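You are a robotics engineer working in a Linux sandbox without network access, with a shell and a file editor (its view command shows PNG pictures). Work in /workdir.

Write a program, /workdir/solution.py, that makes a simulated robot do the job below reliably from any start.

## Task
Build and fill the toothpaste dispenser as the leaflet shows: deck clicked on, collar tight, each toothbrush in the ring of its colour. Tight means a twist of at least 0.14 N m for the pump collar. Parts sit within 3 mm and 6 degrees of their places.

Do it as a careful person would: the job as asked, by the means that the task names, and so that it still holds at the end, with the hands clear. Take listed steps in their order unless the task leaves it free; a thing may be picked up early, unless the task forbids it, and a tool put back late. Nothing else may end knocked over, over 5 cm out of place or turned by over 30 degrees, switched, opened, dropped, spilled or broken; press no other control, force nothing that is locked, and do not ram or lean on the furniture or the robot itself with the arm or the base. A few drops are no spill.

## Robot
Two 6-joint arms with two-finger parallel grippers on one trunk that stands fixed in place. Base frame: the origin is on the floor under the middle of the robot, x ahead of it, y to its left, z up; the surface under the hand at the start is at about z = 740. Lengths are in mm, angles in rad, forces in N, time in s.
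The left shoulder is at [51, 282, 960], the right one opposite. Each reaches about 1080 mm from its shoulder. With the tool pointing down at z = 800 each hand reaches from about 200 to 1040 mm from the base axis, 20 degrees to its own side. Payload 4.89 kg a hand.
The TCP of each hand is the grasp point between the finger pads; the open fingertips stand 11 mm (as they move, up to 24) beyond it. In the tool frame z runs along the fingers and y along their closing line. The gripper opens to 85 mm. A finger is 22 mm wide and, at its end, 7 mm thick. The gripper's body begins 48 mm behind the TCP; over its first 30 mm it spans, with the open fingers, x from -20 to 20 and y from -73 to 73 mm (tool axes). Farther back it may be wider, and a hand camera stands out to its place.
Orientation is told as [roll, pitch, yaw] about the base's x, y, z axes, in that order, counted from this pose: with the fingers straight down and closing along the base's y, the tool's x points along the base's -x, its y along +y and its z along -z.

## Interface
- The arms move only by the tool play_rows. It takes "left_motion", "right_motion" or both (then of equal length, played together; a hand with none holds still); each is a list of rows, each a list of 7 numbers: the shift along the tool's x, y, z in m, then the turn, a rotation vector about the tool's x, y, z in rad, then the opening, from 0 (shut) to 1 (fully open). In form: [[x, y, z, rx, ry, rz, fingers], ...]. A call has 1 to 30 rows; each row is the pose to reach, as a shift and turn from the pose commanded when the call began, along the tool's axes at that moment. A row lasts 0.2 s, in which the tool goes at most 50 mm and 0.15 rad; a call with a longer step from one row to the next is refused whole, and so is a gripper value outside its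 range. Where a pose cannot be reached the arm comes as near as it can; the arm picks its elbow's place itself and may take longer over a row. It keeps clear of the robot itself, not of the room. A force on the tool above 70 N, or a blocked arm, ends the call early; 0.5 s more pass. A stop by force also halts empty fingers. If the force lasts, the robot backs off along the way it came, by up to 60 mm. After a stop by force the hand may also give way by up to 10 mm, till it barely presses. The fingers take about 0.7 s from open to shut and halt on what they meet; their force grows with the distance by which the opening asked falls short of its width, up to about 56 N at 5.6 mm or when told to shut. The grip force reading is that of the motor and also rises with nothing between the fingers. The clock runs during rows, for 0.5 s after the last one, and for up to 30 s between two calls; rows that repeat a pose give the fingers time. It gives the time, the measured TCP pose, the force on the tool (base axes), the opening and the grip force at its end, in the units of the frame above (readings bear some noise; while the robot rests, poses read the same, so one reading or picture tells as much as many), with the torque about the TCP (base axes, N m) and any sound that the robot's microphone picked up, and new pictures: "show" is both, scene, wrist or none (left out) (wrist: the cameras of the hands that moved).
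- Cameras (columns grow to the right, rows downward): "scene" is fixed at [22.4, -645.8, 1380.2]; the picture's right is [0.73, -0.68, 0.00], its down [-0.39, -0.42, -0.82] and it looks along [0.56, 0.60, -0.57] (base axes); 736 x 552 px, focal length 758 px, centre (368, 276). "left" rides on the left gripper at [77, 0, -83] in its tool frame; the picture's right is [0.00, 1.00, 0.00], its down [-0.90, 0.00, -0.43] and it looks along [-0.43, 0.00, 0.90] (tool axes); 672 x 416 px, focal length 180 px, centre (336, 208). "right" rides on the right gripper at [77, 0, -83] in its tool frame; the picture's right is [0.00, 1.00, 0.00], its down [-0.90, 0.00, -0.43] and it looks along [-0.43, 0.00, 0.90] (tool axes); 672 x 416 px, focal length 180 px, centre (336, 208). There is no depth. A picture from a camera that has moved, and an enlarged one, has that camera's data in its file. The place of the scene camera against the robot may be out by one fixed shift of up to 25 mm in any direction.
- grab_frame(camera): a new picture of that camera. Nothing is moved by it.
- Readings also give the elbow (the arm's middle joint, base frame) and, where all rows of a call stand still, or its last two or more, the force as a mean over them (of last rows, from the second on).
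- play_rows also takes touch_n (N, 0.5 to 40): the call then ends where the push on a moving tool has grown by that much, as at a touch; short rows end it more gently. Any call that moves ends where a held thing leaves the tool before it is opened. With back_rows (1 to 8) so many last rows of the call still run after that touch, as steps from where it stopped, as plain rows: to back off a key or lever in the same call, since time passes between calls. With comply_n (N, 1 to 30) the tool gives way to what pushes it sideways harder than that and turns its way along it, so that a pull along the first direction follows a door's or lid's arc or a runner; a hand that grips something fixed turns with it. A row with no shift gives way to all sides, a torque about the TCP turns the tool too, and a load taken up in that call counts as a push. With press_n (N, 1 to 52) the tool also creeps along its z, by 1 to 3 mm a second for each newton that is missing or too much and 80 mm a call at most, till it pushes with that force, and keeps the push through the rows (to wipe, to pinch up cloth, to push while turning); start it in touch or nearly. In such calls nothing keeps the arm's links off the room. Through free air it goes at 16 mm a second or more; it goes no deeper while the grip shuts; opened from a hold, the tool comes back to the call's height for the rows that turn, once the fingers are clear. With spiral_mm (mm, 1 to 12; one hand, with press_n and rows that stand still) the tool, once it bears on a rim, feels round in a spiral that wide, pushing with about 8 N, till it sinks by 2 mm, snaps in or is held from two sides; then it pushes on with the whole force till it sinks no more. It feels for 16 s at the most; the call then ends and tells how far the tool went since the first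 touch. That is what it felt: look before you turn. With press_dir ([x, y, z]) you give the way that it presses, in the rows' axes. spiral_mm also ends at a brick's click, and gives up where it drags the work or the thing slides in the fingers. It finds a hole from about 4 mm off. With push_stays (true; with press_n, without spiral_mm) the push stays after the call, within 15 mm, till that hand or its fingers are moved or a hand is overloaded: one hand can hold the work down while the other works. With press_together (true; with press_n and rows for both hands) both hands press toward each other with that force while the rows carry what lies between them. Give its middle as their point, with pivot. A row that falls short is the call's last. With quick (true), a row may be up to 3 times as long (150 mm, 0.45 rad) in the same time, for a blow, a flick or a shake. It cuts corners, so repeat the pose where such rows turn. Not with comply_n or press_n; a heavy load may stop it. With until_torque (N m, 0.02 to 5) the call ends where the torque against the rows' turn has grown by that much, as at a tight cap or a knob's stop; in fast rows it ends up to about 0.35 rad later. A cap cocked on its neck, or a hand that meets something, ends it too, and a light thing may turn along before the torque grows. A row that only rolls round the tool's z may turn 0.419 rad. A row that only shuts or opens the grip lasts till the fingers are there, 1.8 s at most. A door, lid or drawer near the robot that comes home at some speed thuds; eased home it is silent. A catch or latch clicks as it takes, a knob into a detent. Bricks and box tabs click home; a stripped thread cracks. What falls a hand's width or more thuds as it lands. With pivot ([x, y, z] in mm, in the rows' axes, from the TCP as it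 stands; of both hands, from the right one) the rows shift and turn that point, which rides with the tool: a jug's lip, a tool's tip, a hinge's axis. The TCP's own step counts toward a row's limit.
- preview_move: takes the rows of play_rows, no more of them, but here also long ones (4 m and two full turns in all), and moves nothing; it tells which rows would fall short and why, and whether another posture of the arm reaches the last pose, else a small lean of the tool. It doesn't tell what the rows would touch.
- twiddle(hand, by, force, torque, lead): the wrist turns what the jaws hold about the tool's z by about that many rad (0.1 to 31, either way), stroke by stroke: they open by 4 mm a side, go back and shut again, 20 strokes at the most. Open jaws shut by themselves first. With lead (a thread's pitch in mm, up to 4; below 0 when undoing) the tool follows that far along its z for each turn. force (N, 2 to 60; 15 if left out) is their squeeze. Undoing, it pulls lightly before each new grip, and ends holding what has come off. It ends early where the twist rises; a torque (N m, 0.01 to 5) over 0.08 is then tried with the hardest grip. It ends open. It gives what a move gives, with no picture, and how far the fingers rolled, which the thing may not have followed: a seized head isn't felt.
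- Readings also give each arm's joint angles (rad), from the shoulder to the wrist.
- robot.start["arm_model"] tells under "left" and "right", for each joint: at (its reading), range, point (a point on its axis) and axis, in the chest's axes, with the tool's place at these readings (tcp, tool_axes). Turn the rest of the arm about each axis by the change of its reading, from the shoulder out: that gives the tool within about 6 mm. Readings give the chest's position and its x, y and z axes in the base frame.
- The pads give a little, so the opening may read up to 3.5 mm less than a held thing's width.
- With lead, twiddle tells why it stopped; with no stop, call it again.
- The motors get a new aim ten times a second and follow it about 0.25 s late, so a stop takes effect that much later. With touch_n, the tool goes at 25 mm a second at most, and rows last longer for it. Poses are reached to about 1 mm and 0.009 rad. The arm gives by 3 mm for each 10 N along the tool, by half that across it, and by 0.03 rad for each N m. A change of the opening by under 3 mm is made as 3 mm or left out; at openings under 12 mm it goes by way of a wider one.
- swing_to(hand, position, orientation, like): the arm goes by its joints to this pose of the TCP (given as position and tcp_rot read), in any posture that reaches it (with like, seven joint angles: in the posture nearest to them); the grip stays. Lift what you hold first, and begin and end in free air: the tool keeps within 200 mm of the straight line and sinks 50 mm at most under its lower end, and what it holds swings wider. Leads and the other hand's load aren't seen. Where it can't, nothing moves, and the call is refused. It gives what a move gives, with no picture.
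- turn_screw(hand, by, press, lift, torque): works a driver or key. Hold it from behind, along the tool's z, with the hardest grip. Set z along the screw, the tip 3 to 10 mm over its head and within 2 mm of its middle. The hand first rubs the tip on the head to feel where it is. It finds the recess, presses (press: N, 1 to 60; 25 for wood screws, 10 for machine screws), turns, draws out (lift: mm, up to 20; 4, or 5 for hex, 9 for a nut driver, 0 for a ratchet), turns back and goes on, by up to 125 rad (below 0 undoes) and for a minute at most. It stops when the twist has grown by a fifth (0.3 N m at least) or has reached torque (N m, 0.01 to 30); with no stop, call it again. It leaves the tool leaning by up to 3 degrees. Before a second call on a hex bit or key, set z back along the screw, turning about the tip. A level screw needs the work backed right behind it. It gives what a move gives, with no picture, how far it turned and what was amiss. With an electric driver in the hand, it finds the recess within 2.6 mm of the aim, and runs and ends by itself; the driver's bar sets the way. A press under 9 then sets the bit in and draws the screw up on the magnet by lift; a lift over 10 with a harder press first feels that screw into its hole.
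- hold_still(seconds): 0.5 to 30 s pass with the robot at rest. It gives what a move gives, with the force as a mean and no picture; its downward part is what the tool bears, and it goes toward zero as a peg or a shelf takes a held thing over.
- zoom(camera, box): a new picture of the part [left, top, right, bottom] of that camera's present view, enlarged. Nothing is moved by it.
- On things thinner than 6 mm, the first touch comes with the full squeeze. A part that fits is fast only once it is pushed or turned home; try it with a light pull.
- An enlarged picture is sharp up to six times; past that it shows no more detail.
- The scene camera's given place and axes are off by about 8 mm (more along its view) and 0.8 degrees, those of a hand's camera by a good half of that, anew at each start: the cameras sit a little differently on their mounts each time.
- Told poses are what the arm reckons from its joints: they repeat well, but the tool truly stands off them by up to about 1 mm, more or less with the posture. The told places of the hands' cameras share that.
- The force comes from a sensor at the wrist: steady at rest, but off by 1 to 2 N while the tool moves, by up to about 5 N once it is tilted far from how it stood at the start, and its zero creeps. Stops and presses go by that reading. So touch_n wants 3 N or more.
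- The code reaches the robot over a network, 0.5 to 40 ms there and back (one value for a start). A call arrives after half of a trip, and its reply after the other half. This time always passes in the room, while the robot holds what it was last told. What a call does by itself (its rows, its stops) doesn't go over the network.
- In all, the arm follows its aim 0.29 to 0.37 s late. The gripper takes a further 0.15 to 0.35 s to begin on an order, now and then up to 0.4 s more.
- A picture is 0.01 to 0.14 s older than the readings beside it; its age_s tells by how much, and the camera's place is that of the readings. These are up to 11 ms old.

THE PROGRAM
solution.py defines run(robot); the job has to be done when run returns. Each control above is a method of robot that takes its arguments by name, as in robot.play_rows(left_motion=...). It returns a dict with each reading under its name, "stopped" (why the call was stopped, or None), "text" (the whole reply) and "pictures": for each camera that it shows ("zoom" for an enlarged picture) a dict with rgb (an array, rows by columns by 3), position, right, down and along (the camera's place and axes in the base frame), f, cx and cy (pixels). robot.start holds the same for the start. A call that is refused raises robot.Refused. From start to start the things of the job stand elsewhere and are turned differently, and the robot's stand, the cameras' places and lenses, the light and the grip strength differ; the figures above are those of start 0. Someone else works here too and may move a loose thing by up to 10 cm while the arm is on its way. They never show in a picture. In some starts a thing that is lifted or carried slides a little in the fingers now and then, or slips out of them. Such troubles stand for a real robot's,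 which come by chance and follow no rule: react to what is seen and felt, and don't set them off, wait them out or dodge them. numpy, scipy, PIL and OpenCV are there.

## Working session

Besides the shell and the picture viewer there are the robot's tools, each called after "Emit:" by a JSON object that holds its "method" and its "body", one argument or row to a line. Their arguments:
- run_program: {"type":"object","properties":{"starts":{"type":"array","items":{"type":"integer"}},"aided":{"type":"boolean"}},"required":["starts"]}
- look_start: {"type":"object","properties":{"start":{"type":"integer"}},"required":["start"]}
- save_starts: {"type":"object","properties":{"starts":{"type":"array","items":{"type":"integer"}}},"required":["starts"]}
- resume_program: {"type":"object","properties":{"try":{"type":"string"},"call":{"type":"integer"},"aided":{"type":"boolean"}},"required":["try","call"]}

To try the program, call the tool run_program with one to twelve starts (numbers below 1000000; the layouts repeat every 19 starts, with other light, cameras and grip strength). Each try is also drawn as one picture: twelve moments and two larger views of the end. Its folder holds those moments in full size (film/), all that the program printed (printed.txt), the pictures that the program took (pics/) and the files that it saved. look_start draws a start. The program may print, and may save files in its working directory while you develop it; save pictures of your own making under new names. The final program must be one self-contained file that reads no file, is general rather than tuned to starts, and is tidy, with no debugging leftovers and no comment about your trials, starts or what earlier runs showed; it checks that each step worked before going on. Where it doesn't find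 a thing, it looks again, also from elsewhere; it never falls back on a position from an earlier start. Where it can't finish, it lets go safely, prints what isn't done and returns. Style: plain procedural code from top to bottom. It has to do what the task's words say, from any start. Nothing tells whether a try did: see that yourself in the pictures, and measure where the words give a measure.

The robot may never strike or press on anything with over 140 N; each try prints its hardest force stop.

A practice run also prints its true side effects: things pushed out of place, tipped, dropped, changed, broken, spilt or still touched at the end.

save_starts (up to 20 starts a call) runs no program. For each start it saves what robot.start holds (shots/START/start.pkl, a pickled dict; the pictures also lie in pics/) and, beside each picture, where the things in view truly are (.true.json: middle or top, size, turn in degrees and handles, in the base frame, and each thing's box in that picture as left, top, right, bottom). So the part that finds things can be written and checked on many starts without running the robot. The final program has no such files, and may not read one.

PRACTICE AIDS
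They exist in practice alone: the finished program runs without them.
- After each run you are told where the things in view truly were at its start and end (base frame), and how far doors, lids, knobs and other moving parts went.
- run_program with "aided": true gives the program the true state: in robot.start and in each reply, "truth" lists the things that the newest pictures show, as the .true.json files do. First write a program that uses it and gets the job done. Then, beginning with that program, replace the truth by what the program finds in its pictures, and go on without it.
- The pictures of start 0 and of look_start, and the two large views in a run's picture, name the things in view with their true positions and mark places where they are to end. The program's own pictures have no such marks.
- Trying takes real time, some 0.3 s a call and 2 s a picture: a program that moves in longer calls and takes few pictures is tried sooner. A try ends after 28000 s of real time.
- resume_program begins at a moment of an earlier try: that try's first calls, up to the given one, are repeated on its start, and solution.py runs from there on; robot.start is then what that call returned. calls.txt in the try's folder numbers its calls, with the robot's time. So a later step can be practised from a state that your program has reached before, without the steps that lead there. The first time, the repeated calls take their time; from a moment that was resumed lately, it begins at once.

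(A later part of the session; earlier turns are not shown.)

```bash
cd /workdir; cat src/00_head.py src/20_parts.py
```

```text
"""Builds and fills the toothpaste dispenser with two arms and their wrist cameras.

Lengths are in mm. A pose is a 4 x 4 matrix in the base frame. A part's own frame has its
origin in the middle of its foot, z up and y toward the back, as it sits in the dispenser.
"""
import functools
import itertools

import cv2
import numpy as np
from scipy.optimize import least_squares
from scipy.spatial.transform import Rotation

TABLE = 740.0
HANDS = ("left", "right")
SIDE = {"left": 1, "right": -1}
OTHER = {"left": "right", "right": "left"}
UP = np.array([0.0, 0.0, 1.0])


# ---------------------------------------------------------------- poses

def shift(x=0.0, y=0.0, z=0.0):
    pose = np.eye(4)
    pose[:3, 3] = x, y, z
    return pose


def turn(axis, degrees):
    i, j = {"x": (1, 2), "y": (2, 0), "z": (0, 1)}[axis]
    c, s = np.cos(np.radians(degrees)), np.sin(np.radians(degrees))
    pose = np.eye(4)
    pose[i, i], pose[i, j], pose[j, i], pose[j, j] = c, -s, s, c
    return pose


def inverse(pose):
    return np.linalg.inv(pose)


def apply(pose, points):
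    return np.asarray(points, float) @ pose[:3, :3].T + pose[:3, 3]


def nudged(pose, step, pivot):
    """The pose shifted by step[:3] and turned by the rotation vector step[3:] about pivot."""
    motion = np.eye(4)
    motion[:3, :3] = Rotation.from_rotvec(step[3:6]).as_matrix()
    motion[:3, 3] = pivot + step[:3] - motion[:3, :3] @ pivot
    return motion @ pose


def rotation_vector(pose):
    return Rotation.from_matrix(pose[:3, :3]).as_rotvec()


def heading(pose):
    return np.degrees(np.arctan2(pose[1, 0], pose[0, 0]))


def ground_plan(pose):
    """The place and heading of a pose, without its height and tilt."""
    return shift(*pose[:2, 3]) @ turn("z", heading(pose))


def angle_between(a, b):
    return np.degrees(np.arctan2(np.linalg.norm(np.cross(a, b)), np.dot(a, b)))


def unit(vectors):
    return vectors / np.maximum(np.linalg.norm(vectors, axis=-1, keepdims=True), 1e-12)


DOWN = turn("y", 180)


# ---------------------------------------------------------------- the things on the table

BRUSHES = ("red brush", "yellow brush", "green brush", "blue brush")
BEAKERS = ("first beaker", "second beaker")
ROUND = ("collar", *BEAKERS)
RING_X = {name: -96.0 + 34 * k for k, name in enumerate(BRUSHES)}
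RING_Y = 40.0
DECK_TOP = 12.0


def rim(z0, z1, thickness):
    return [(0, z0), (0, z1), (thickness, z1), (thickness, z0)]


def case_model():
    walls = [box(-118, 118, -63, 63, 0, 4), box(-118, 118, 59, 63, 0, 62),
             box(-118, -114, -62.9, 62.9, 0, 61.9), box(114, 118, -62.9, 62.9, 0, 61.9),
             box(-118, -97.2, -63, -59, 0, 62), box(-97.2, -54.8, -63, -59, 0, 12),
             box(-54.8, 31.2, -63, -59, 0, 62), box(31.2, 88.8, -63, -59, 35, 62), box(88.8, 118, -63, -59, 0, 62)]
    sockets = [prism(19.5, 19.5, 2, rim(1, 22, 3), -76, -22), prism(67.5, 17.5, 2, rim(1, 12, 3), -45, 40)]
    runners = [box(28.4, 31.2, -60, 4.2, 1, 16), box(88.8, 91.6, -60, 4.2, 1, 16), box(31.2, 88.8, 1.4, 4.2, 1, 16)]
    slot = [box(-105.7, -102.7, -60, -51, 1, 54), box(-49.3, -46.3, -60, -51, 1, 54),
            box(-105.7, -97, -53.1, -50.1, 1, 54), box(-55, -46.3, -53.1, -50.1, 1, 54)]
    return part(*[("plain", solid) for solid in walls + sockets + runners + slot])


def deck_model():
    rings = [(name.split()[0], lathe([(11.5, 12), (11.5, 12.4), (6.2, 12.4), (6.2, 12)], x, RING_Y, 24))
             for name, x in RING_X.items()]
    plate = [prism(118, 63, 4, [(0, 6), (0, 12)]), box(-113, 113, -58, 58, 0, 6),
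             prism(45, 3, 1.5, filleted(8, 32, 1.5), -3, 13), prism(34.5, 28.5, 2, rim(11, 18, 2.8), 2, -28),
             *[lathe([(25.7, 11), (25.7, 19), (23.2, 19), (23.2, 11)], 84, y) for y in (-31, 31)]]
    return part(*[("plain", solid) for solid in plate], *rings, ("any", lathe([(12.5, 11), (12.5, 12.01)], -76, -22)))


def brush_model(colour):
    handle = [(5.5, 0), (5.5, 75), (6.3, 88), (6.5, 99), (5.7, 116), (3.1, 135)]
    return part((colour, lathe(handle, corners=20)), ("plain", lathe([(3, 130), (3, 158)], corners=20)),
                ("plain", prism(6, 2.5, 2.4, filleted(156, 186, 2.4))), ("any", box(-4.8, 4.8, -11.5, 0, 159, 183)))


def tube_model(squash=1.0):
    """The toothpaste tube, narrowed by a factor in and after a grip."""
    def body(*heights):
        return [(16 + 9 * share, 16 - 15 * share ** 2, z) for z in heights for share in [(z - 29.6) / 117.4]]

    solids = [("plain", lathe([(5, 0), (6, 1), (6, 23), *body(29.6, 53)])), ("label", lathe(body(53, 77, 100, 124))),
              ("plain", lathe(body(124, 147))), ("plain", box(-25, 25, -1, 1, 147, 155))]
    return part(*[(colour, solid * (squash, 1, 1)) for colour, solid in solids])


MODELS = {
    "case": case_model(),
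    "deck": deck_model(),
    "pump": part(("teal", prism(16, 16, 4, filleted(0, 58, 4))),
                 ("plain", lathe([(12, 57), (12, 81), (11, 82), (7.8, 82), (6.4, 80.6), (6.4, 60)]))),
    "brush rest": part(("azure", prism(64, 14, 3, [(0, 0), (0, 15)])), ("azure", prism(3, 11, 1.5, filleted(5, 54, 1.5))),
                       *[("any", lathe([(6.5, 14), (6.5, 15.01)], x, 0, 24)) for x in (-51, -17, 17, 51)]),
    "paddle": part(("plain", prism(26, 2.2, 0.8, [(0.8, 0), (0, 0.8), (0, 56.2), (0.8, 57)]))),
    "drawer": part(("plain", prism(28, 32, 3.5, [(0, 0), (0, 30), (2.8, 30), (2.8, 3)])),
                   ("plain", prism(7, 10.3, 3, filleted(5, 25, 3), 0, -39.7))),
    "collar": part(("plain", lathe([(12.4, 0), (19, 0), (19, 17), (12.6, 17), (12.4, 0)])[1:-1])),
    "soap holder": part(("plain", prism(31, 25, 5.5, [(0, 0), (0, 16), (2.9, 16), (2.9, 4)]))),
    "soap": part(("yellow", prism(26, 19, 8, filleted(0, 24, 8)))),
    "tube": tube_model(),
    "paddle block": part(("wood", prism(40, 70, 4, [(0, 0), (0, 30)]))),
    "brush block": part(("wood", prism(90, 25, 4, [(0, 0), (0, 40)]))),
    "leaflet": part(("paper", capped([box(-210, 210, 0.546 * z - 95, 0.546 * z - 93, z, z)[1] for z in range(0, 261, 10)])),
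                    ("any", box(-210, 210, -92, 95, 0, 2))),
    **{name: part(("pale", lathe([(21.7, 0), (27, 78), (25, 78), (19.8, 3)]))) for name in BEAKERS},
    **{name: brush_model(name.split()[0]) for name in BRUSHES},
}
DENTED_TUBES = [tube_model(squash) for squash in (1, 0.96, 0.92)]
BRISTLE_TIPS = list(itertools.product((-3, 0, 3), (-8, -10), (162, 171, 180)))

# the blocks in which some parts stand at first, and their possible poses there
HOMES = {"paddle": ("paddle block", [turn("z", yaw) @ shift(0, -45, 4) for yaw in (0, 180)]),
         **{name: ("brush block", [turn("z", yaw) @ shift(45 * k - 67.5, 0, 4) for k in range(4) for yaw in (0, 180)])
            for name in BRUSHES}}


def lying(name, rotation, height=0.0):
    """A part turned over and resting at a height above the table."""
    return shift(z=TABLE + height - apply(rotation, MODELS[name]["faces"])[..., 2].min()) @ rotation


# how things lie on the table at first, and how else they may lie after a fall
ATTITUDES = {**{name: [] if name in HOMES else [shift(z=TABLE)] for name in MODELS},
             "tube": [shift(z=TABLE + 13.3) @ turn("x", 97.2) @ shift(z=-77.5)]}
TOPPLINGS = {**dict.fromkeys(("pump", "brush rest", "collar", "soap"), [turn("x", 90)]),
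             "paddle": [turn("x", 90), turn("x", -90)],
             "drawer": [turn("x", -90), turn("y", 90), turn("y", -90), DOWN],
             "soap holder": [turn("x", 90), DOWN],
             **dict.fromkeys(BEAKERS, [turn("x", 86.1), DOWN]),
             **dict.fromkeys(BRUSHES, [turn("x", 87.9), *[turn("x", 89.5) @ turn("z", roll) for roll in (-76, 76, 180)]])}
FALLEN = {name: [lying(name, rotation) for rotation in TOPPLINGS.get(name, [])] for name in MODELS}
SEARCH_ORDER = ("case", "leaflet", "paddle block", "brush block", "paddle", *BRUSHES, *BEAKERS,
                "tube", "pump", "brush rest", "soap", "drawer", "soap holder", "collar")
```

```bash
cd /workdir; cat src/60_plan.py
```

```text
# ---------------------------------------------------------------- room to move

MAP_CORNER = np.array([100.0, -1050.0])
MAP_SIZE = np.array([1250, 1950])
MARGINS = (1, 3, 7, 14)
HOVER = 55.0
CRUISE = 95.0
LOOKOUT = 1070.0
RELEASE = 7.0
HOME_DEPTH = 38.0
PARKED = {hand: shift(300, 430 * SIDE[hand], 1130) @ DOWN for hand in HANDS}


def map_cells(points):
    return np.clip(np.rint(points[..., :2] - MAP_CORNER), 0, MAP_SIZE - 1).astype(np.int32)


def height_maps(job, *without):
    """The height of what stands on the table, mm by mm, once for each margin around the things."""
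    faces = np.concatenate([apply(pose, MODELS[name]["faces"]) for name, pose in job["poses"].items() if name not in without]
                           or [np.zeros((0, 3, 3))])
    tops, cells = faces[:, :, 2].max(1), map_cells(faces)
    heights = np.full(MAP_SIZE[::-1], TABLE, np.float32)
    for k in np.argsort(tops):
        cv2.fillConvexPoly(heights, cells[k], max(float(tops[k]), TABLE))
    maps = []
    for margin in range(1, MARGINS[-1] + 1):
        heights = cv2.dilate(heights, cv2.getStructuringElement((cv2.MORPH_RECT, cv2.MORPH_CROSS)[margin % 2], (3, 3)))
        if margin in MARGINS:
            maps.append(heights)
    return np.dstack(maps)


def headroom(maps, points):
    """How far the points stay above everything, for each margin."""
    cells = map_cells(points)
    return (points[:, 2:] - maps[cells[:, 1], cells[:, 0]]).min(0)


def stance_cost(maps, hand, tool, openings):
    """How awkward and how cramped a tool pose is; infinite if it cannot be taken."""
    angles = joints(hand, tool)
    if angles is None or abs(angles[5]) > 2.95:
        return np.inf
    dots = np.concatenate([arm_dots(hand, angles), *[apply(tool, gripper_dots(round(width))) for width in openings]])
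    cramped = (np.inf, 4, 1.2, 0.3, 0)[(headroom(maps, dots) > 1).sum()]
    return cramped + (angle_between(tool[:3, 2], -UP) / 30) ** 2 + 6 * max(0.65 - angles[2], 0) + 0.1 * abs(angles[5])


def raised(hand, tool, height):
    """The tool pose lifted to at least a height, and drawn back if it is out of reach there."""
    lifted = shift(z=max(height - tool[2, 3], 0)) @ tool
    back = unit((shoulder(hand) - tool[:3, 3]) * (1, 1, 0))
    options = (shift(*(back * distance)) @ lifted for distance in range(0, 400, 10))
    return next((pose for pose in options if joints(hand, pose) is not None), None)


def swing(hand, start, end):
    """Poses along the way on which all joints turn evenly."""
    first, last = joints(hand, start), joints(hand, end)
    rough = [posture(hand, angles)[0] for angles in np.linspace(first, last, 5)]
    count = 4 * max(len(line(a, b)) for a, b in itertools.pairwise(rough))
    shares = np.r_[0.4, np.arange(1, count), count - 0.4, count] / count
    return [posture(hand, first + share * (last - first))[0] for share in shares]


def route(job, hand, goal):
    """Poses that lead up, across and down to the goal, clear of everything, or None."""
    name, grip = job["held"][hand] or (None, None)
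    maps, start = height_maps(job, name), job["aim"][hand]
    dots = gripper_dots(round(job["opening"][hand]))
    if name:
        dots = np.r_[dots, apply(grip, MODELS[name]["dots"])]

    def room(tool):
        angles = joints(hand, tool)
        return np.full(len(MARGINS), -np.inf) if angles is None else headroom(maps, np.r_[apply(tool, dots), arm_dots(hand, angles)])

    hanging = max(-(dots @ tool[2, :3]).min() for tool in (start, goal))
    for height in np.arange(max(min(start[2, 3], goal[2, 3]), TABLE + CRUISE + hanging), 1250, 20):
        a, b = raised(hand, start, height), raised(hand, goal, height)
        if a is None or b is None or joints(hand, goal) is None:
            return None
        up, across, down = line(start, a, 25), swing(hand, a, b), line(b, goal, 25)
        if (all(room(tool)[-1] > 15 for tool in [a] + across)
                and all(room(tool)[-1] > 10 for p, q in itertools.pairwise(across) for tool in line(p, q, 15)[:-1])
                and all(room(tool)[0] >= min(room(end)[0] - 1, 0) for end, leg in ((start, up), (goal, down)) for tool in leg)):
            return up + across + down
    return None


def parked(job, hand):
    return np.linalg.norm((job["aim"][hand] - PARKED[hand])[:3, 3]) < 15


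def hand_at_work(job):
    return min(HANDS, key=lambda hand: parked(job, hand))


def travel(job, hand, goal):
    """Parks the other arm and brings this one to the goal. Tells whether it got there."""
    other = OTHER[hand]
    if goal is None or not (goal is PARKED[hand] or parked(job, other) or travel(job, other, PARKED[other])):
        return False
    poses = route(job, hand, goal)
    if poses is None or not play(job, hand, poses + [goal] * 2):
        note(job, "   TRAVEL FAILED", hand, poses is None, six(goal))  # DEBUG
        return False
    return job["aim"][hand] is goal or move(job, hand, goal, 10)


# ---------------------------------------------------------------- where parts are held and where they go

def grasps(spot, width, depth, yaws, leans, drop=0.0, cost=0.0, flips=(0, 180)):
    """Ways to hold a part about a spot, with the fingertips depth beyond it.

    At yaw 0 the fingers close along the part's y. The part is let go drop short of its seat.
    """
    return [{"tool": shift(*spot) @ turn("z", yaw) @ turn("y", lean) @ DOWN @ turn("z", flip) @ shift(z=depth - fingertip(width)),
             "width": width, "drop": drop, "cost": cost}
            for yaw in yaws for lean in leans for flip in flips]


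LEANS = (0, -12, 12, -25, 25)
ALL_ROUND = range(0, 180, 30)
STEEP = (-55, -45, -35, 35, 45, 55)
GRASPS = {
    "pump": (grasps((0, 0, 50), 32, 10, (0, 90), LEANS, drop=12)
             + grasps((0, 0, 74), 24, 7, ALL_ROUND, (*LEANS, -45, 45), drop=12, cost=4)),
    "brush rest": (grasps((0, 0, 43), 6, 11, (90,), LEANS) + grasps((0, 0, 45), 6, 4, (90,), STEEP, cost=1)
                   + grasps((0, 0, 43), 22, 11, (0,), (*LEANS, -38, 38), cost=2)),
    "paddle": grasps((0, 0, 52), 52, 7, (90,), LEANS, drop=17) + grasps((0, 0, 36), 52, -9.8, (90,), (-45, 45), drop=25, cost=8),
    "drawer": (grasps((0, -48, 15), 14, 8, (90,), (0,), drop=8, flips=(180,))
               + grasps((0, -46, 15), 14, 7, (90,), (10, 20), drop=30, cost=2, flips=(180,))
               + grasps((0, -39.6, 20), 20.8, 8, (0,), (0,), drop=44, cost=3)),
    "deck": grasps((-3, 13, 26), 6, 6.5, (0,), (0,)),
    "collar": (grasps((0, 0, 9), 38, 6, ALL_ROUND, (0,), drop=5)
               + grasps((0, 0, 12), 38, 3, ALL_ROUND, (*LEANS[1:], -45, 45), drop=5, cost=2)),
    "soap holder": grasps((0, 0, 12), 62, 6, (90,), (0,), drop=2) + grasps((0, 0, 12), 62, 5, (90,), LEANS[1:3], drop=3, cost=2),
    "soap": grasps((0, 0, 16), 38, 6, (0,), (0,), drop=3.5) + grasps((0, 0, 16), 52, 6, (90,), (0,), drop=3.5),
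    "tube": grasps((0, 0, 50), 35, 7, (90,), STEEP),
    **dict.fromkeys(BEAKERS, grasps((0, 0, 72), 54, 10, ALL_ROUND, LEANS) + grasps((0, 0, 66), 53.5, 8, (90,), STEEP)),
    **dict.fromkeys(BRUSHES, grasps((0, 0, 171), 12, 11, (90,), (*LEANS, -38, 38))
                    + grasps((0, -4.5, 171), 14, 11, (0,), LEANS, drop=6, cost=4)
                    + grasps((0, 0, 168), 12, -6.5, (90,), (-45, 45), drop=8, cost=8)
                    + grasps((0, -4.5, 168), 14, -6.5, (-20, -10, 0, 10, 20), (-45, 45), drop=8, cost=8)),
}

# spots by which a part that lies awkwardly can be shifted: the axes to close along, the width and the depths
SPANS = {
    "pump": [*[((0, 0, z), "xy", 32, (8, 2, -5)) for z in (14, 38)], ((0, 0, 72), "o", 24, (6, 2))],
    "brush rest": [((0, 0, 36), "x", 6, (8, 0)), ((0, 0, 36), "y", 22, (6,)),
                   *[((x, 0, 7.5), axes, width, (5, 0)) for x in (-34, 34) for axes, width in (("y", 28), ("z", 15))]],
    "paddle": [((0, 0, 28.5), "x", 52, (0.9, -16)), ((0, 0, 28.5), "z", 57, (0.9, -14)), ((0, 0, 28.5), "y", 4.4, (-14,))],
    "drawer": [((0, 0, 15), "x", 56, (8, -4)), ((0, -44, 15), "x", 14, (8,)), ((0, 0, 15), "z", 30, (-12, -22))],
    "deck": [((x, 13, 26), "y", 6, (6, 2)) for x in (-25, -3, 20)],
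    "collar": [((0, 0, 8.5), "o", 38, (6, 3)), ((0, 0, 8.5), "x", 38, (-2,)), ((0, 0, 8.5), "z", 17, (0, -10))],
    "soap holder": [((0, 0, 8), "x", 62, (5, -2)), ((0, 0, 8), "y", 50, (5, -2)), ((0, 0, 8), "z", 16, (-10,))],
    "soap": [((0, 0, 12), axes, width, (7, 2)) for axes, width in (("x", 52), ("y", 38), ("z", 24))],
    "tube": [((0, 0, 50), "x", 35, (7,)), ((0, 0, 40), "o", 33, (7, 4)), ((0, 0, 95), "x", 42, (6,)), ((0, 0, 11), "o", 12, (6,))],
    **dict.fromkeys(BEAKERS, [((0, 0, 66), "o", 53.5, (8,)), ((0, 0, 14), "o", 46, (8,)), ((0, 16, 39), "z", 78, (10,))]),
    **dict.fromkeys(BRUSHES, [((0, 0, z), "o", width, (3.5, -4.5)) for z, width in ((65, 11), (100, 13), (143, 6))]),
}
CLOSINGS = {"x": [turn("z", 90)], "y": [np.eye(4)], "z": [turn("x", 90)], "o": [turn("z", yaw) for yaw in range(0, 180, 15)]}

# where the fingertips push a part home
PUSHES = {
    "pump": grasps((0, 0, 82), 12, 0, ALL_ROUND, (0,)) + grasps((0, 0, 82), 12, -1.5, ALL_ROUND, (-12, 12), cost=2),
    "paddle": grasps((0, 0, 57), 0, 0, (90,), (0,)) + grasps((0, 0, 57), 0, -0.4, (90,), (-12, 12), cost=2),
    "drawer": grasps((0, -61, 15), 0, 3, (90,), (0,)) + grasps((0, -57, 15), 0, 3, (0,), (0,), cost=1),
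    "deck": grasps((-3, 13, 32), 0, 0, (90,), (0,)),
}

# where the fingers close round a part, once or twice, to square it in its seat, and how much wider they come
PINCHES = {"tube": [(grasps((0, 0, 152), 2, 5, (0,), LEANS[:3]), 48)],
           "soap": [(grasps((0, 0, 18), width, 4.5, (yaw,), (0,)), 10) for width, yaw in ((52, 90), (38, 0))],
           **dict.fromkeys(BRUSHES, [(grasps((0, 0, 175), 11.5, 7, (90,), LEANS), 10)])}
CASE_WALLS = grasps((0, -61, 55), 4, 7, (0,), LEANS) + grasps((50, 61, 55), 4, 7, (0,), LEANS) + grasps((116, 0, 55), 4, 7, (90,), LEANS)


@functools.cache
def spare_grasps(name):
    """Grasps from all sides in which both pads meet a part and nothing else of the gripper does."""
    found = []
    for spot, axes, width, depths in SPANS[name]:
        limits = np.reshape(gripper_boxes(width + 5), (-1, 1, 3, 2))
        for closing, depth in itertools.product([closing for axis in axes for closing in CLOSINGS[axis]], depths):
            cost = 8 - depth / 4 + np.linalg.norm(spot - MODELS[name]["middle"]) / 20
            for grasp in grasps((0, 0, 0), width, depth, (0,), range(0, 360, 15), cost=cost):
                tool = shift(*spot) @ closing @ grasp["tool"]
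                dots = apply(inverse(tool), MODELS[name]["dots"])
                between = dots[(np.abs(dots[:, 0]) < 11) & (dots[:, 2] < fingertip(width) - 1), 1]
                if (len(between) and np.ptp(between) > width - 2
                        and not ((dots > limits[..., 0]) & (dots < limits[..., 1])).all(2).any()):
                    found.append({**grasp, "tool": tool})
    return found


def seat_on(parent, spot, depth, yaws, way=UP, snug=0, nose=(0, 0, 0)):
    """A part's place on its parent.

    The part is free depth along the way out, and a tight fit for the last snug mm. Its nose enters first.
    """
    return {"parent": parent, "poses": [shift(*spot) @ turn("z", yaw) for yaw in yaws], "depth": depth,
            "way": np.array(way), "snug": snug, "nose": nose}


def resting_place(pose, depth):
    return {**seat_on(None, None, depth, ()), "poses": [pose]}


ANY_TURN = range(0, 360, 15)
SEATS = {
    "pump": seat_on("case", (-76, -22, 4), 18, (0, 90, 180, 270), snug=14),
    "brush rest": seat_on("case", (-45, 40, 4), 8, (0, 180)),
    "paddle": seat_on("case", (-76, -56.05, 4), 58, (0,)),
    "drawer": seat_on("case", (60, -31, 4), 64, (0,), (0, -1, 0), nose=(0, 32, 15)),
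    "deck": seat_on("case", (0, 0, 56), 30, (0,), snug=3, nose=(-76, -22, 0)),
    "collar": seat_on("pump", (0, 0, 64), 18, ANY_TURN, snug=7),
    "soap holder": seat_on("deck", (2, -28, DECK_TOP), 6, (0, 180)),
    "soap": seat_on("soap holder", (0, 0, 4), 12, (0, 180)),
    **{name: seat_on("deck", (84, y, DECK_TOP), 7, ANY_TURN) for name, y in zip(BEAKERS, (31, -31))},
    "tube": seat_on("pump", (0, 0, 59.5), 23, (0, 180), snug=4),
    **{name: seat_on("deck", (x, RING_Y, -49), 61, (0,), snug=4) for name, x in RING_X.items()},
}


def seat_poses(job, seat):
    """The poses in which a part is in a seat, and the way out of it."""
    parent = job["poses"].get(seat["parent"], np.eye(4))
    if seat["parent"] == "pump":
        parent = shift(*apply(parent, (0, 0, 80))) @ turn("z", heading(job["poses"]["case"])) @ shift(z=-80)
    return [parent @ pose for pose in seat["poses"]], parent[:3, :3] @ seat["way"]


def nearest(poses, pose):
    return max(poses, key=lambda other: np.sum(other[:3, :3] * pose[:3, :3]))


def offset(name, a, b):
    """How far apart two poses of a part are, in mm and in degrees."""
    middle = MODELS[name]["middle"]
    turned = angle_between(a[:3, 2], b[:3, 2]) if name in ROUND else np.degrees(np.linalg.norm(rotation_vector(inverse(a) @ b)))
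    return np.linalg.norm(apply(a, middle) - apply(b, middle)), turned


def ways_to_take(job, maps, pose, options):
    """Each hand and grasp that can take a part from a pose, with its cost and the opening to come with."""
    found = []
    for hand, grasp in itertools.product(HANDS, options):
        tool = pose @ grasp["tool"]
        if joints(hand, shift(z=HOVER) @ tool) is None:
            continue
        cost, opening = min((stance_cost(maps, hand, tool, (opening, grasp["width"])) + extra, opening)
                            for spare, extra in ((22, 0), (13, 0.5), (7, 1.5))
                            for opening in [min(grasp["width"] + spare, OPEN)])
        if cost < np.inf:
            crossing = max(-SIDE[hand] * tool[1, 3], 0) / 150
            doubt = sum(1.5 + 3 * (plan["grasp"] is grasp) for plan in job["failed"] if plan["hand"] == hand)
            found.append({"hand": hand, "grasp": grasp, "opening": opening, "cost": cost + grasp["cost"] + crossing + doubt})
    return sorted(found, key=lambda plan: plan["cost"])


def best_transfer(job, maps, takes, seat):
    """The cheapest of the ways to take a part that also brings it into a seat, or None."""
    (targets, way), best = seat_poses(job, seat), None
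    for take, target in itertools.product(takes, targets):
        if best and take["cost"] >= best["cost"]:
            break
        hand, grasp = take["hand"], take["grasp"]
        tool = target @ grasp["tool"]
        before = shift(*(way * (seat["depth"] + 4))) @ tool
        if joints(hand, shift(z=35) @ before) is None or stance_cost(maps, hand, before, (grasp["width"],)) == np.inf:
            continue
        cost = take["cost"] + stance_cost(maps, hand, shift(*(way * grasp["drop"])) @ tool, (grasp["width"], grasp["width"] + RELEASE))
        if cost < (best["cost"] if best else np.inf):
            best = {**take, "seat": seat, "target": target, "cost": cost}
    return best


def direct_transfer(job, maps, name, pose):
    return best_transfer(job, maps, ways_to_take(job, maps, pose, GRASPS[name]), SEATS[name])


def floor_plan(case):
    """Dots on the table under the case, and in front of it where the drawer and the fingers pass."""
    areas = [itertools.product(range(-120, 121, 5), range(-65, 66, 5), [0]), itertools.product(range(22, 99, 4), range(-160, -64, 4), [0])]
    return apply(case, list(itertools.chain(*areas)))


def case_site(job):
    """The pose nearest to its present one in which the case leaves room for the drawer, within reach."""
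    case, maps = job["poses"]["case"], height_maps(job, "case", *(set(SEATS) - set(BRUSHES)))
    plan = floor_plan(np.eye(4))
    before = shift(y=-70, z=35) @ SEATS["drawer"]["poses"][0] @ GRASPS["drawer"][0]["tool"]
    moves = itertools.product(range(-96, 97, 6), range(-96, 97, 6), range(-24, 25, 4))
    for x, y, yaw in sorted(moves, key=lambda step: np.linalg.norm(np.multiply(step, (1, 1, 2)))):
        moved = any((x, y, yaw))
        site = case @ shift(x, y) @ turn("z", yaw) if moved else case
        dots = apply(site, plan)
        if (headroom(maps, dots)[int(moved)] > -2 and inside(job["table"], dots).min() > 0
                and min(stance_cost(maps, hand, site @ before, (14,)) for hand in HANDS) < 2 - 0.5 * moved):
            return site
    return case


def free_space(maps, table, areas):
    """How far each place is from the table's edge, from the things on it and from areas that are to stay clear."""
    free = cv2.rectangle(np.zeros(maps.shape[:2], np.uint8), *map_cells(table + [[12], [-12]]), 1, -1)
    free[maps[:, :, -1] > TABLE + 0.5] = 0
    for area in areas:
        cv2.fillConvexPoly(free, cv2.convexHull(map_cells(area)), 0)
    return cv2.distanceTransform(free, cv2.DIST_L2, 3)


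def free_spots(job, space, name, attitude):
    """A few poses on the bare table for a part in a given attitude and turn, the nearest first."""
    spots = np.stack(np.meshgrid(*[np.arange(*limits, 15) for limits in job["table"].T], [0]), axis=-1).reshape(-1, 3)
    middle = apply(attitude, MODELS[name]["middle"]) * (1, 1, 0)
    corners = apply(attitude, MODELS[name]["extremes"]) - middle
    hull = corners[cv2.convexHull(corners[:, :2].astype(np.float32), returnPoints=False)[:, 0]]
    outline = np.concatenate([*np.linspace(hull, np.roll(hull, 1, axis=0), 25), *np.linspace(0, hull, 8)])
    room = np.min([space[tuple(map_cells(spots + point).T[::-1])] for point in outline], axis=0)
    detour = sum(np.linalg.norm((spots - job["poses"][other][:3, 3])[:, :2], axis=1) for other in (name, "case"))
    cost, poses = np.where(room > 6, detour - 4 * np.minimum(room, 35), np.inf), []
    while cost.min() < np.inf and len(poses) < 7:
        spot = spots[cost.argmin()]
        cost[np.linalg.norm(spots - spot, axis=1) < 110] = np.inf
        poses.append(shift(*(spot - middle)) @ attitude)
    return poses


def stopovers(job, space, name, attitudes):
    """Seats in which a part can be put down for the time being, on the table or in its block, and their costs."""
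    found = [(resting_place(pose, 5), 1 + rank / 2) for attitude in attitudes for yaw in range(0, 360, 45)
             for rank, pose in enumerate(free_spots(job, space, name, turn("z", yaw) @ attitude))]
    if name in job["homes"]:
        found += [(resting_place(job["homes"][name] @ turn("z", yaw), HOME_DEPTH), 1)
                  for yaw in range(0, 360, 30 if name in BRUSHES else 180)]
    return found


def best_stopover(job, name, *clear):
    """The first move on the cheapest way by which a part gets to its seat after being put down elsewhere, or None.

    If there are areas to clear, any place outside them will do.
    """
    maps = height_maps(job, name)
    space = free_space(maps, job["table"], [floor_plan(job["poses"]["case"]), *clear])
    takes = ways_to_take(job, maps, job["poses"][name], GRASPS[name] + spare_grasps(name))
    diagonal = [{"hand": hand, "grasp": grasp} for hand in HANDS for grasp in spare_grasps(name)
                if abs(grasp["tool"][:3, 1]).max() > 0.96 and abs(grasp["tool"][:3, 2]).max() < 0.72]
    for attitudes, holds in ((ATTITUDES[name], takes), (ATTITUDES[name] + FALLEN[name], takes + diagonal)):
        if not (takes and (stops := stopovers(job, space, name, attitudes))):
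            continue
        costs = np.array([[stance_cost(maps, hold["hand"], seat["poses"][0] @ hold["grasp"]["tool"], (hold["grasp"]["width"] + RELEASE,))
                           + hold["grasp"]["cost"] + extra for hold in holds] for seat, extra in stops])
        lasts = [direct_transfer(job, maps, name, seat["poses"][0]) for seat, _ in stops]
        onward = np.array([[last["cost"] if last else 100 if clear else np.inf] for last in lasts])
        for _ in range(3):
            onward = np.minimum(onward, (costs + (costs + onward).min(0)).min(1, keepdims=True))
        totals = (costs + onward)[:, :len(takes)] + [take["cost"] for take in takes]
        if totals.min() < np.inf:
            stop, take = np.unravel_index(totals.argmin(), totals.shape)
            return {**takes[take], "seat": stops[stop][0], "target": stops[stop][0]["poses"][0]}
    return None
```

```bash
cd /workdir; cat src/80_handle.py src/85_finish.py
```

```text
# ---------------------------------------------------------------- taking and placing

GIVE = np.array([0.2, 0.2, 0.48])
SEARCH = [radius * np.array([np.cos(angle), np.sin(angle)])
          for radius, count in ((0, 2), (0.6, 5), (1.3, 9)) for angle in np.arange(count) * 2.4 + np.pi]


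def force_on(job, hand):
    return np.array(job["reading"][hand + "_contact_force"])


def ease_off(job, hand, idle):
    """Takes the load off a hand until its force reads as it did when idle."""
    for _ in range(4):
        job["aim"][hand] = tool = tool_pose(job, hand)
        load = (force_on(job, hand) - idle) @ tool[:3, :3]
        if np.linalg.norm(load) < 2.5:
            return
        move(job, hand, tool @ shift(*(load * GIVE)), 8)


def press_down(job, hand, force):
    """Pushes down firmly, then eases off."""
    idle, aim = force_on(job, hand), job["aim"][hand]
    play(job, hand, [aim] * 15, press_n=force, comply_n=3, press_dir=(-aim[2, :3]).tolist())
    note(job, "pressed", force_on(job, hand), (tool_pose(job, hand) - aim)[:3, 3])  # DEBUG
    ease_off(job, hand, idle)


def advance(job, hand, way, length):
    """Feels ahead against the way, slowly at both ends. Tells whether nothing was met."""
    start = job["aim"][hand]
    steps = [step for k, step in enumerate(np.arange(1.2, length, 1.2)) if step < 5 or step > length - 5 or k % 3 == 0]
    return play(job, hand, [shift(*(-way * step)) @ start for step in [*steps, length]], touch_n=4)


def withdraw(job, hand):
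    """Lifts the hand off, and opens it wide on the way."""
    rise(job, hand, 45, 10)
    job["opening"][hand] = OPEN
    rise(job, hand, 20, 6)


def holding(job, hand):
    """Whether the fingers still have the part between them. If not, it has to be looked for."""
    if job["held"][hand] and job["reading"][hand + "_gripper_width"] < job["opening"][hand] + 1.2:
        name, grip = job["held"][hand]
        pose = tool_pose(job, hand) @ grip
        fall = max(headroom(height_maps(job, name), apply(pose, MODELS[name]["dots"]))[0], 0)
        job["poses"][name], job["held"][hand] = shift(z=-fall) @ pose, None
        job["lost"].add(name)
        withdraw(job, hand)
    return job["held"][hand] is not None


def let_go(job, hand):
    """Opens the fingers a little and lifts the hand off."""
    name, grip = job["held"][hand]
    job["held"][hand] = None
    set_pose(job, name, tool_pose(job, hand) @ grip)
    set_fingers(job, hand, job["reading"][hand + "_gripper_width"] + RELEASE)
    withdraw(job, hand)


def centred(grip, grasp):
    """A part's pose in the hand once the fingers have closed on it, which centres and squares it between them."""
    miss = grip @ grasp["tool"]
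    return shift(miss[0, 3], 0, miss[2, 3]) @ turn("y", np.degrees(rotation_vector(miss)[1])) @ inverse(grasp["tool"])


def take(job, name, plan):
    """Grips a part and lifts it, unless it is no longer where it was. Tells whether the hand holds it."""
    hand, grasp = plan["hand"], plan["grasp"]
    squeeze = 6 if name in ("tube", *BEAKERS) else 12

    def still_there(tolerance):
        believed = job["poses"][name]
        return measure(job, hand, name, STANDING, LOOSE) and max(offset(name, believed, job["poses"][name])) < tolerance

    if not travel(job, hand, shift(z=HOVER) @ job["poses"][name] @ grasp["tool"]):
        job["failed"].append(plan)
        return False
    if not still_there(8):
        return False
    tool = job["poses"][name] @ grasp["tool"]
    if stance_cost(height_maps(job, name), hand, shift(z=0.5) @ tool, (plan["opening"], grasp["width"])) == np.inf:
        return False
    set_fingers(job, hand, plan["opening"])
    settle(job, hand, shift(z=35) @ tool, np.zeros(3), 0.7)
    if move(job, hand, shift(z=-35) @ job["aim"][hand], 4, touch_n=6) and still_there(5):
        width = set_fingers(job, hand, grasp["width"] - squeeze)
        note(job, "gripped", name, width, job["reading"][hand + "_gripper_force"], force_on(job, hand))  # DEBUG
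        job["taken at"] = tool_pose(job, hand)
        if job["opening"][hand] + 1.5 < width < grasp["width"] + 3 and move(job, hand, shift(z=10) @ job["aim"][hand], 3, touch_n=7):
            job["held"][hand] = name, centred(inverse(job["taken at"]) @ job["poses"][name], grasp)
            rise(job, hand, HOVER - 10, 12)
            return holding(job, hand)
        move(job, hand, job["taken at"], 3, touch_n=12)
        set_fingers(job, hand, plan["opening"])
    job["lost"].add(name)
    job["failed"].append(plan)
    withdraw(job, hand)
    return False


def measure_seat(job, hand, seat):
    """Corrects the pose of what a seat belongs to. Tells whether that is still about where it was."""
    if seat["parent"] is None:
        return True
    if not measure(job, hand, "deck" if "deck" in job["built"] else "case", STANDING):
        return False
    if seat["parent"] not in ("case", "deck"):
        measure(job, hand, seat["parent"], SEATED)
        job["lost"].discard(seat["parent"])
    return True


def remaining(job, plan):
    """The tool pose that puts the held part in its seat, the way out of the seat, and how far out the part is."""
    targets, way = seat_poses(job, plan["seat"])
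    target, grip = nearest(targets, plan["target"]), job["held"][plan["hand"]][1]
    return target @ inverse(grip), way, (tool_pose(job, plan["hand"]) @ grip - target)[:3, 3] @ way


def bring(job, plan):
    """Carries the held part to the mouth of its seat. Tells whether it got there."""
    hand, seat = plan["hand"], plan["seat"]
    measure_grip(job, hand)
    if seat is SEATS["deck"]:
        # from right above, the deck would hide the case
        ahead = job["poses"]["case"][:3, 1] * np.sign(job["poses"]["case"][0, 1])
        if not (travel(job, hand, shift(*(70 * UP - 130 * ahead)) @ remaining(job, plan)[0]) and measure_seat(job, hand, seat)):
            return False
    goal, way, _ = remaining(job, plan)
    return travel(job, hand, shift(*(way * (seat["depth"] + 5) + 12 * UP)) @ goal)


def feel_in(job, plan):
    """Feels the held part into its seat, trying a little aside where it meets the rim. Tells whether it went in."""
    hand, seat = plan["hand"], plan["seat"]
    drop, level = plan["grasp"]["drop"] if seat["parent"] else 0, seat["way"][2] < 0.5
    for aside in SEARCH:
        if not (holding(job, hand) and (seat is SEATS["deck"] or measure_seat(job, hand, seat))):
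            return False
        on_runners = level and remaining(job, plan)[2] < seat["depth"] - 2
        if not on_runners:
            measure_grip(job, hand)
        (goal, way, left), grip = remaining(job, plan), job["held"][hand][1]
        note(job, "insert", job["held"][hand][0], aside, "left", round(left, 2), "off", (tool_pose(job, hand) @ grip - goal @ grip)[:3, 3])  # DEBUG
        if left < max(drop, seat["snug"]) + 2:
            return True
        if on_runners:
            advance(job, hand, way, min(left - drop, 26))
            continue
        out = min(left, seat["depth"]) + 2.5
        if out > left:
            move(job, hand, shift(*(way * (out - left))) @ job["aim"][hand])
        across = unit(np.cross(way, UP if level else goal[:3, 1]))
        step = np.r_[way * out + aside @ [np.cross(across, way), across], 0.007 * aside[0] * UP]
        settle(job, hand, nudged(goal, step, apply(goal @ grip, seat["nose"])), apply(grip, seat["nose"]))
        advance(job, hand, way, 8 if level else out - (drop or -1.5))
    return False


def transfer(job, name, plan):
    """Takes a part and puts it into the seat of a plan, or else back."""
    hand = plan["hand"]
    note(job, "=== transfer", name, hand, round(plan["cost"], 1), plan["opening"], six(plan["grasp"]["tool"]), plan["seat"]["parent"])  # DEBUG
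    if not take(job, name, plan):
        return
    origin, job["held askew"] = job["taken at"] @ job["held"][hand][1], plan["grasp"]["cost"] > 0
    if name in HOMES:
        job["homes"].setdefault(name, origin)
    back = {**plan, "seat": resting_place(origin, HOME_DEPTH if name in HOMES else 5), "target": origin}
    for attempt in (plan, plan, back):
        if bring(job, attempt) and feel_in(job, attempt):
            if attempt["seat"] is SEATS["deck"]:
                press_down(job, hand, 35)
                measure_grip(job, hand)
                note(job, "left", remaining(job, plan)[2])  # DEBUG
            let_go(job, hand)
        if not holding(job, hand):
            return
        job["failed"].append(plan)
        _, way, left = remaining(job, attempt)
        move(job, hand, shift(*(way * max(attempt["seat"]["depth"] + 5 - left, 0))) @ job["aim"][hand], 8)
        find_lost(job)


def put_aside(job, name, *clear):
    """Puts a part down elsewhere on the table. Tells whether there was a way to."""
    plan = best_stopover(job, name, *clear)
    if plan:
        transfer(job, name, plan)
    return plan is not None


def easiest(job, options, openings, *stances):
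    """The hand and the one of the grasps that best suit all (maps, pose of the part) stances, or two Nones."""
    choices = [(sum(stance_cost(maps, hand, pose @ grasp["tool"], np.add(grasp["width"], openings)) for maps, pose in stances)
                + grasp["cost"] + parked(job, hand), hand, grasp) for hand in HANDS for grasp in options
               if all(joints(hand, shift(z=35) @ pose @ grasp["tool"]) is not None for _, pose in stances)]
    return min([(np.inf, None, None), *choices], key=lambda choice: choice[0])[1:]


def slide_case(job, site):
    """Takes the case by a wall and slides it to a site, unless it is no longer where it was. Tells whether there was a way to."""
    believed, after = job["poses"]["case"], {**job, "poses": dict(job["poses"])}
    set_pose(after, "case", site)
    hand, grasp = easiest(job, CASE_WALLS, (16,), (height_maps(job), believed), (height_maps(after), site))
    note(job, "=== slide case", hand, six(inverse(believed) @ site))  # DEBUG
    if (hand and travel(job, hand, shift(z=35) @ believed @ grasp["tool"]) and measure(job, hand, "case", STANDING)
            and max(offset("case", believed, job["poses"]["case"])) < 5):
        tool = job["poses"]["case"] @ grasp["tool"]
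        set_fingers(job, hand, 20)
        if move(job, hand, shift(z=25) @ tool, 10) and move(job, hand, tool, 4, touch_n=6) and 1.5 < set_fingers(job, hand, 0) < 7:
            grip = inverse(tool_pose(job, hand)) @ job["poses"]["case"]
            move(job, hand, site @ grasp["tool"], 3, touch_n=12)
            set_pose(job, "case", shift(z=TABLE) @ ground_plan(tool_pose(job, hand) @ grip))
        set_fingers(job, hand, 20)
        withdraw(job, hand)
        measure(job, hand, "case", STANDING)
    return hand is not None


def lying_in(job, area):
    """The loose parts that reach into an area, which is given by dots on the table."""
    return [name for name in SEATS if name not in job["built"]
            and headroom(height_maps({"poses": {name: job["poses"][name]}}), area)[1] < -2]


def make_room(job, name):
    """Puts the highest of the loose parts around a part aside. Tells whether there was one."""
    around = lathe([(radius, TABLE) for radius in range(20, 121, 10)], *middle_of(job, name)[:2], 64).reshape(-1, 3)
    neighbours = sorted(lying_in(job, around), key=lambda other: -middle_of(job, other)[2])
    return any(put_aside(job, other, around) for other in neighbours if other != name)


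def move_toward_seat(job, name):
    """Makes the next move that brings a part nearer to its seat. Tells whether there was one."""
    if name == "drawer":
        site = case_site(job)
        stays = site is job["poses"]["case"]
        if obstacles := [other for other in lying_in(job, floor_plan(site)) if other != name or not stays]:
            return any(put_aside(job, other, floor_plan(site)) for other in obstacles)
        if not stays:
            return slide_case(job, site)
    if plan := direct_transfer(job, height_maps(job, name), name, job["poses"][name]):
        transfer(job, name, plan)
        return True
    return put_aside(job, name) or make_room(job, name)


# ---------------------------------------------------------------- pushing home, tightening and checking

TIGHT = 0.18


def own_seat(job, name):
    """The pose of a part in its seat, the way out of the seat, and how far out the part is."""
    targets, way = seat_poses(job, SEATS[name])
    target = nearest(targets, job["poses"][name])
    return target, way, (job["poses"][name] - target)[:3, 3] @ way


def entered(job, name):
    """Whether a part is at least some way into its seat."""
    target, way, left = own_seat(job, name)
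    distance, angle = offset(name, job["poses"][name], shift(*(way * left)) @ target)
    return left < SEATS[name]["depth"] - 1 and distance < 8 and angle < 12


def push_home(job, name):
    """Pushes a part home with the fingertips. Tells whether they got there."""
    measure_seat(job, hand_at_work(job), SEATS[name])
    maps, (target, way, left) = height_maps(job, name), own_seat(job, name)
    left = max(left, 0) + (12 if name == "drawer" else 5)
    start = shift(*(way * left))
    hand, push = easiest(job, PUSHES[name], (0,), (maps, target), (maps, start @ target))
    if not hand:
        make_room(job, name)
        return False
    goal = target @ push["tool"]
    job["opening"][hand] = push["width"]
    if not travel(job, hand, shift(z=22) @ start @ goal):
        return False
    if move(job, hand, start @ goal, 3, touch_n=4):
        advance(job, hand, way, left + 1.4)
        if SEATS[name]["snug"]:
            press_down(job, hand, 48)
        left = (tool_pose(job, hand) - goal)[:3, 3] @ way
        note(job, "pushed", hand, push["cost"], left)  # DEBUG
        move(job, hand, shift(*(3 * way)) @ job["aim"][hand])
    job["poses"][name] = shift(*(way * left)) @ target
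    withdraw(job, hand)
    return -3 < left < 2


def square(job, name, pinches, spare):
    """Centres and squares a part in its seat by closing the fingers round it. Tells whether they closed that far."""
    target = own_seat(job, name)[0]
    hand, pinch = easiest(job, pinches, (0, spare), (height_maps(job, name), target))
    if not hand:
        return False
    tool, closed = target @ pinch["tool"], False
    job["opening"][hand] = pinch["width"] + spare
    if travel(job, hand, shift(z=20) @ tool):
        settle(job, hand, shift(z=16) @ tool, np.zeros(3), 0.4)
        if move(job, hand, shift(z=-16) @ job["aim"][hand], 3, touch_n=4):
            set_fingers(job, hand, pinch["width"] + 7)
            closed = set_fingers(job, hand, pinch["width"] + 0.6) < pinch["width"] + 3
            note(job, "pinch", job["reading"][hand + "_gripper_width"], job["reading"][hand + "_gripper_force"], force_on(job, hand))  # DEBUG
            set_fingers(job, hand, pinch["width"] + 12)
    withdraw(job, hand)
    return closed


def widest_arc(job, middle):
    """The hand and the longest run of tool poses, 10 degrees apart, through which it can turn about a spot."""
    maps, arcs = height_maps(job, "collar"), []
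    for hand in HANDS:
        tools = [shift(*middle) @ DOWN @ turn("z", angle) for angle in range(0, 360, 10)]
        free = [stance_cost(maps, hand, tool, (38 + RELEASE,)) < np.inf and abs(joints(hand, tool)[5]) < 2.6
                and joints(hand, shift(z=HOVER) @ tool) is not None for tool in tools]
        for is_free, run in itertools.groupby(zip(tools * 2, free * 2), key=lambda pair: pair[1]):
            if is_free:
                arcs.append((hand, [tool for tool, _ in run]))
    return max(arcs, key=lambda arc: len(arc[1]) - 10 * parked(job, arc[0]), default=(None, []))


def twist_on(job, hand):
    """The torque against a clockwise turn about the tool's axis, as a mean of a few readings."""
    moments = []
    for _ in range(3):
        job["reading"] = job["robot"].hold_still(seconds=0.5)
        moments.append(job["reading"][hand + "_moment"])
    return -np.mean(moments, axis=0) @ job["aim"][hand][:3, 2]


def roll(job, hand, degrees, pace, **options):
    start = job["aim"][hand]
    angles = np.linspace(0, degrees, int(abs(degrees) / pace) + 2)[1:]
    return play(job, hand, [start @ turn("z", angle) for angle in angles], **options)


def twist_tight(job, hand, idle):
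    """Turns on in small steps until the twist has stayed high enough. Tells whether it did."""
    twists = [0.0, 0.0]
    for _ in range(20):
        roll(job, hand, 2, 2)
        twists.append(twist_on(job, hand) - idle)
        if np.mean(twists[-3:]) > TIGHT:
            note(job, "final twist", np.round(twists[2:], 2))  # DEBUG
            return True
    note(job, "no twist", np.round(twists[2:], 2))  # DEBUG
    return False


def tighten(job):
    """Screws the collar down stroke by stroke, then twists it tight. Tells whether it felt tight."""
    target, _, left = own_seat(job, "collar")
    hand, arc = widest_arc(job, (target @ GRASPS["collar"][0]["tool"])[:3, 3])
    if len(arc) < 9:
        return False
    first, stroke, tight = shift(z=max(left, 0)) @ arc[0], 10 * (len(arc) - 6), False
    job["opening"][hand] = 38 + RELEASE
    if travel(job, hand, shift(z=25) @ first) and move(job, hand, first, 3, touch_n=5):
        for _ in range(1500 // stroke + 2):
            idle_force, idle_twist = force_on(job, hand), twist_on(job, hand)
            if abs(set_fingers(job, hand, 26) - 38) > 3:
                break
            tight = not roll(job, hand, stroke, 4, press_n=6, until_torque=0.07) and twist_tight(job, hand, idle_twist)
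            note(job, "stroke", stroke, (tool_pose(job, hand) - arc[0])[:3, 3], force_on(job, hand))  # DEBUG
            ease_off(job, hand, idle_force)
            set_fingers(job, hand, 38 + RELEASE)
            if tight:
                break
            roll(job, hand, -((heading(first) - heading(job["aim"][hand]) + 10) % 360 - 10), 7.5)
    withdraw(job, hand)
    if not tight and measure_seat(job, hand, SEATS["collar"]):
        measure(job, hand, "collar", LOOSE)
    return tight


def seen_in_seat(job, hand, name):
    """Looks, from where a hand stands, whether a part sits in its seat."""
    job["poses"][name] = own_seat(job, name)[0]
    if not (measure_seat(job, hand, SEATS[name]) and measure(job, hand, name, PLACED, LOOSE)):
        return False
    target = own_seat(job, name)[0]
    distance, angle = offset(name, job["poses"][name], target)
    note(job, "placed", name, distance, angle)  # DEBUG
    if distance > 3 or angle > 5:
        return False
    job["poses"][name] = target
    return True


def in_place(job, name):
    """Looks whether a part sits in its seat, and again from the clearest sides if it does not seem to."""
    if seen_in_seat(job, hand_at_work(job), name):
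        return True
    dots = apply(job["poses"][name], MODELS[name]["dots"][:200])
    stands = sorted(viewpoints(job, dots.mean(0), 25), key=lambda stand: hidden(view_from(job, *stand)["eye"], dots, others(job, name)).mean())
    return any(travel(job, hand, tool) and seen_in_seat(job, hand, name) for hand, tool in stands[:2])


def finish(job, name):
    """Brings a part that has entered its seat all the way home. Tells whether that was felt and seen."""
    if name == "collar":
        felt = tighten(job)
    elif name in PUSHES:
        felt = push_home(job, name)
    elif name in BRUSHES and not job["held askew"]:
        felt = True
    else:
        felt = all(square(job, name, *pinch) for pinch in PINCHES.get(name, []))
    return felt and in_place(job, name)
```

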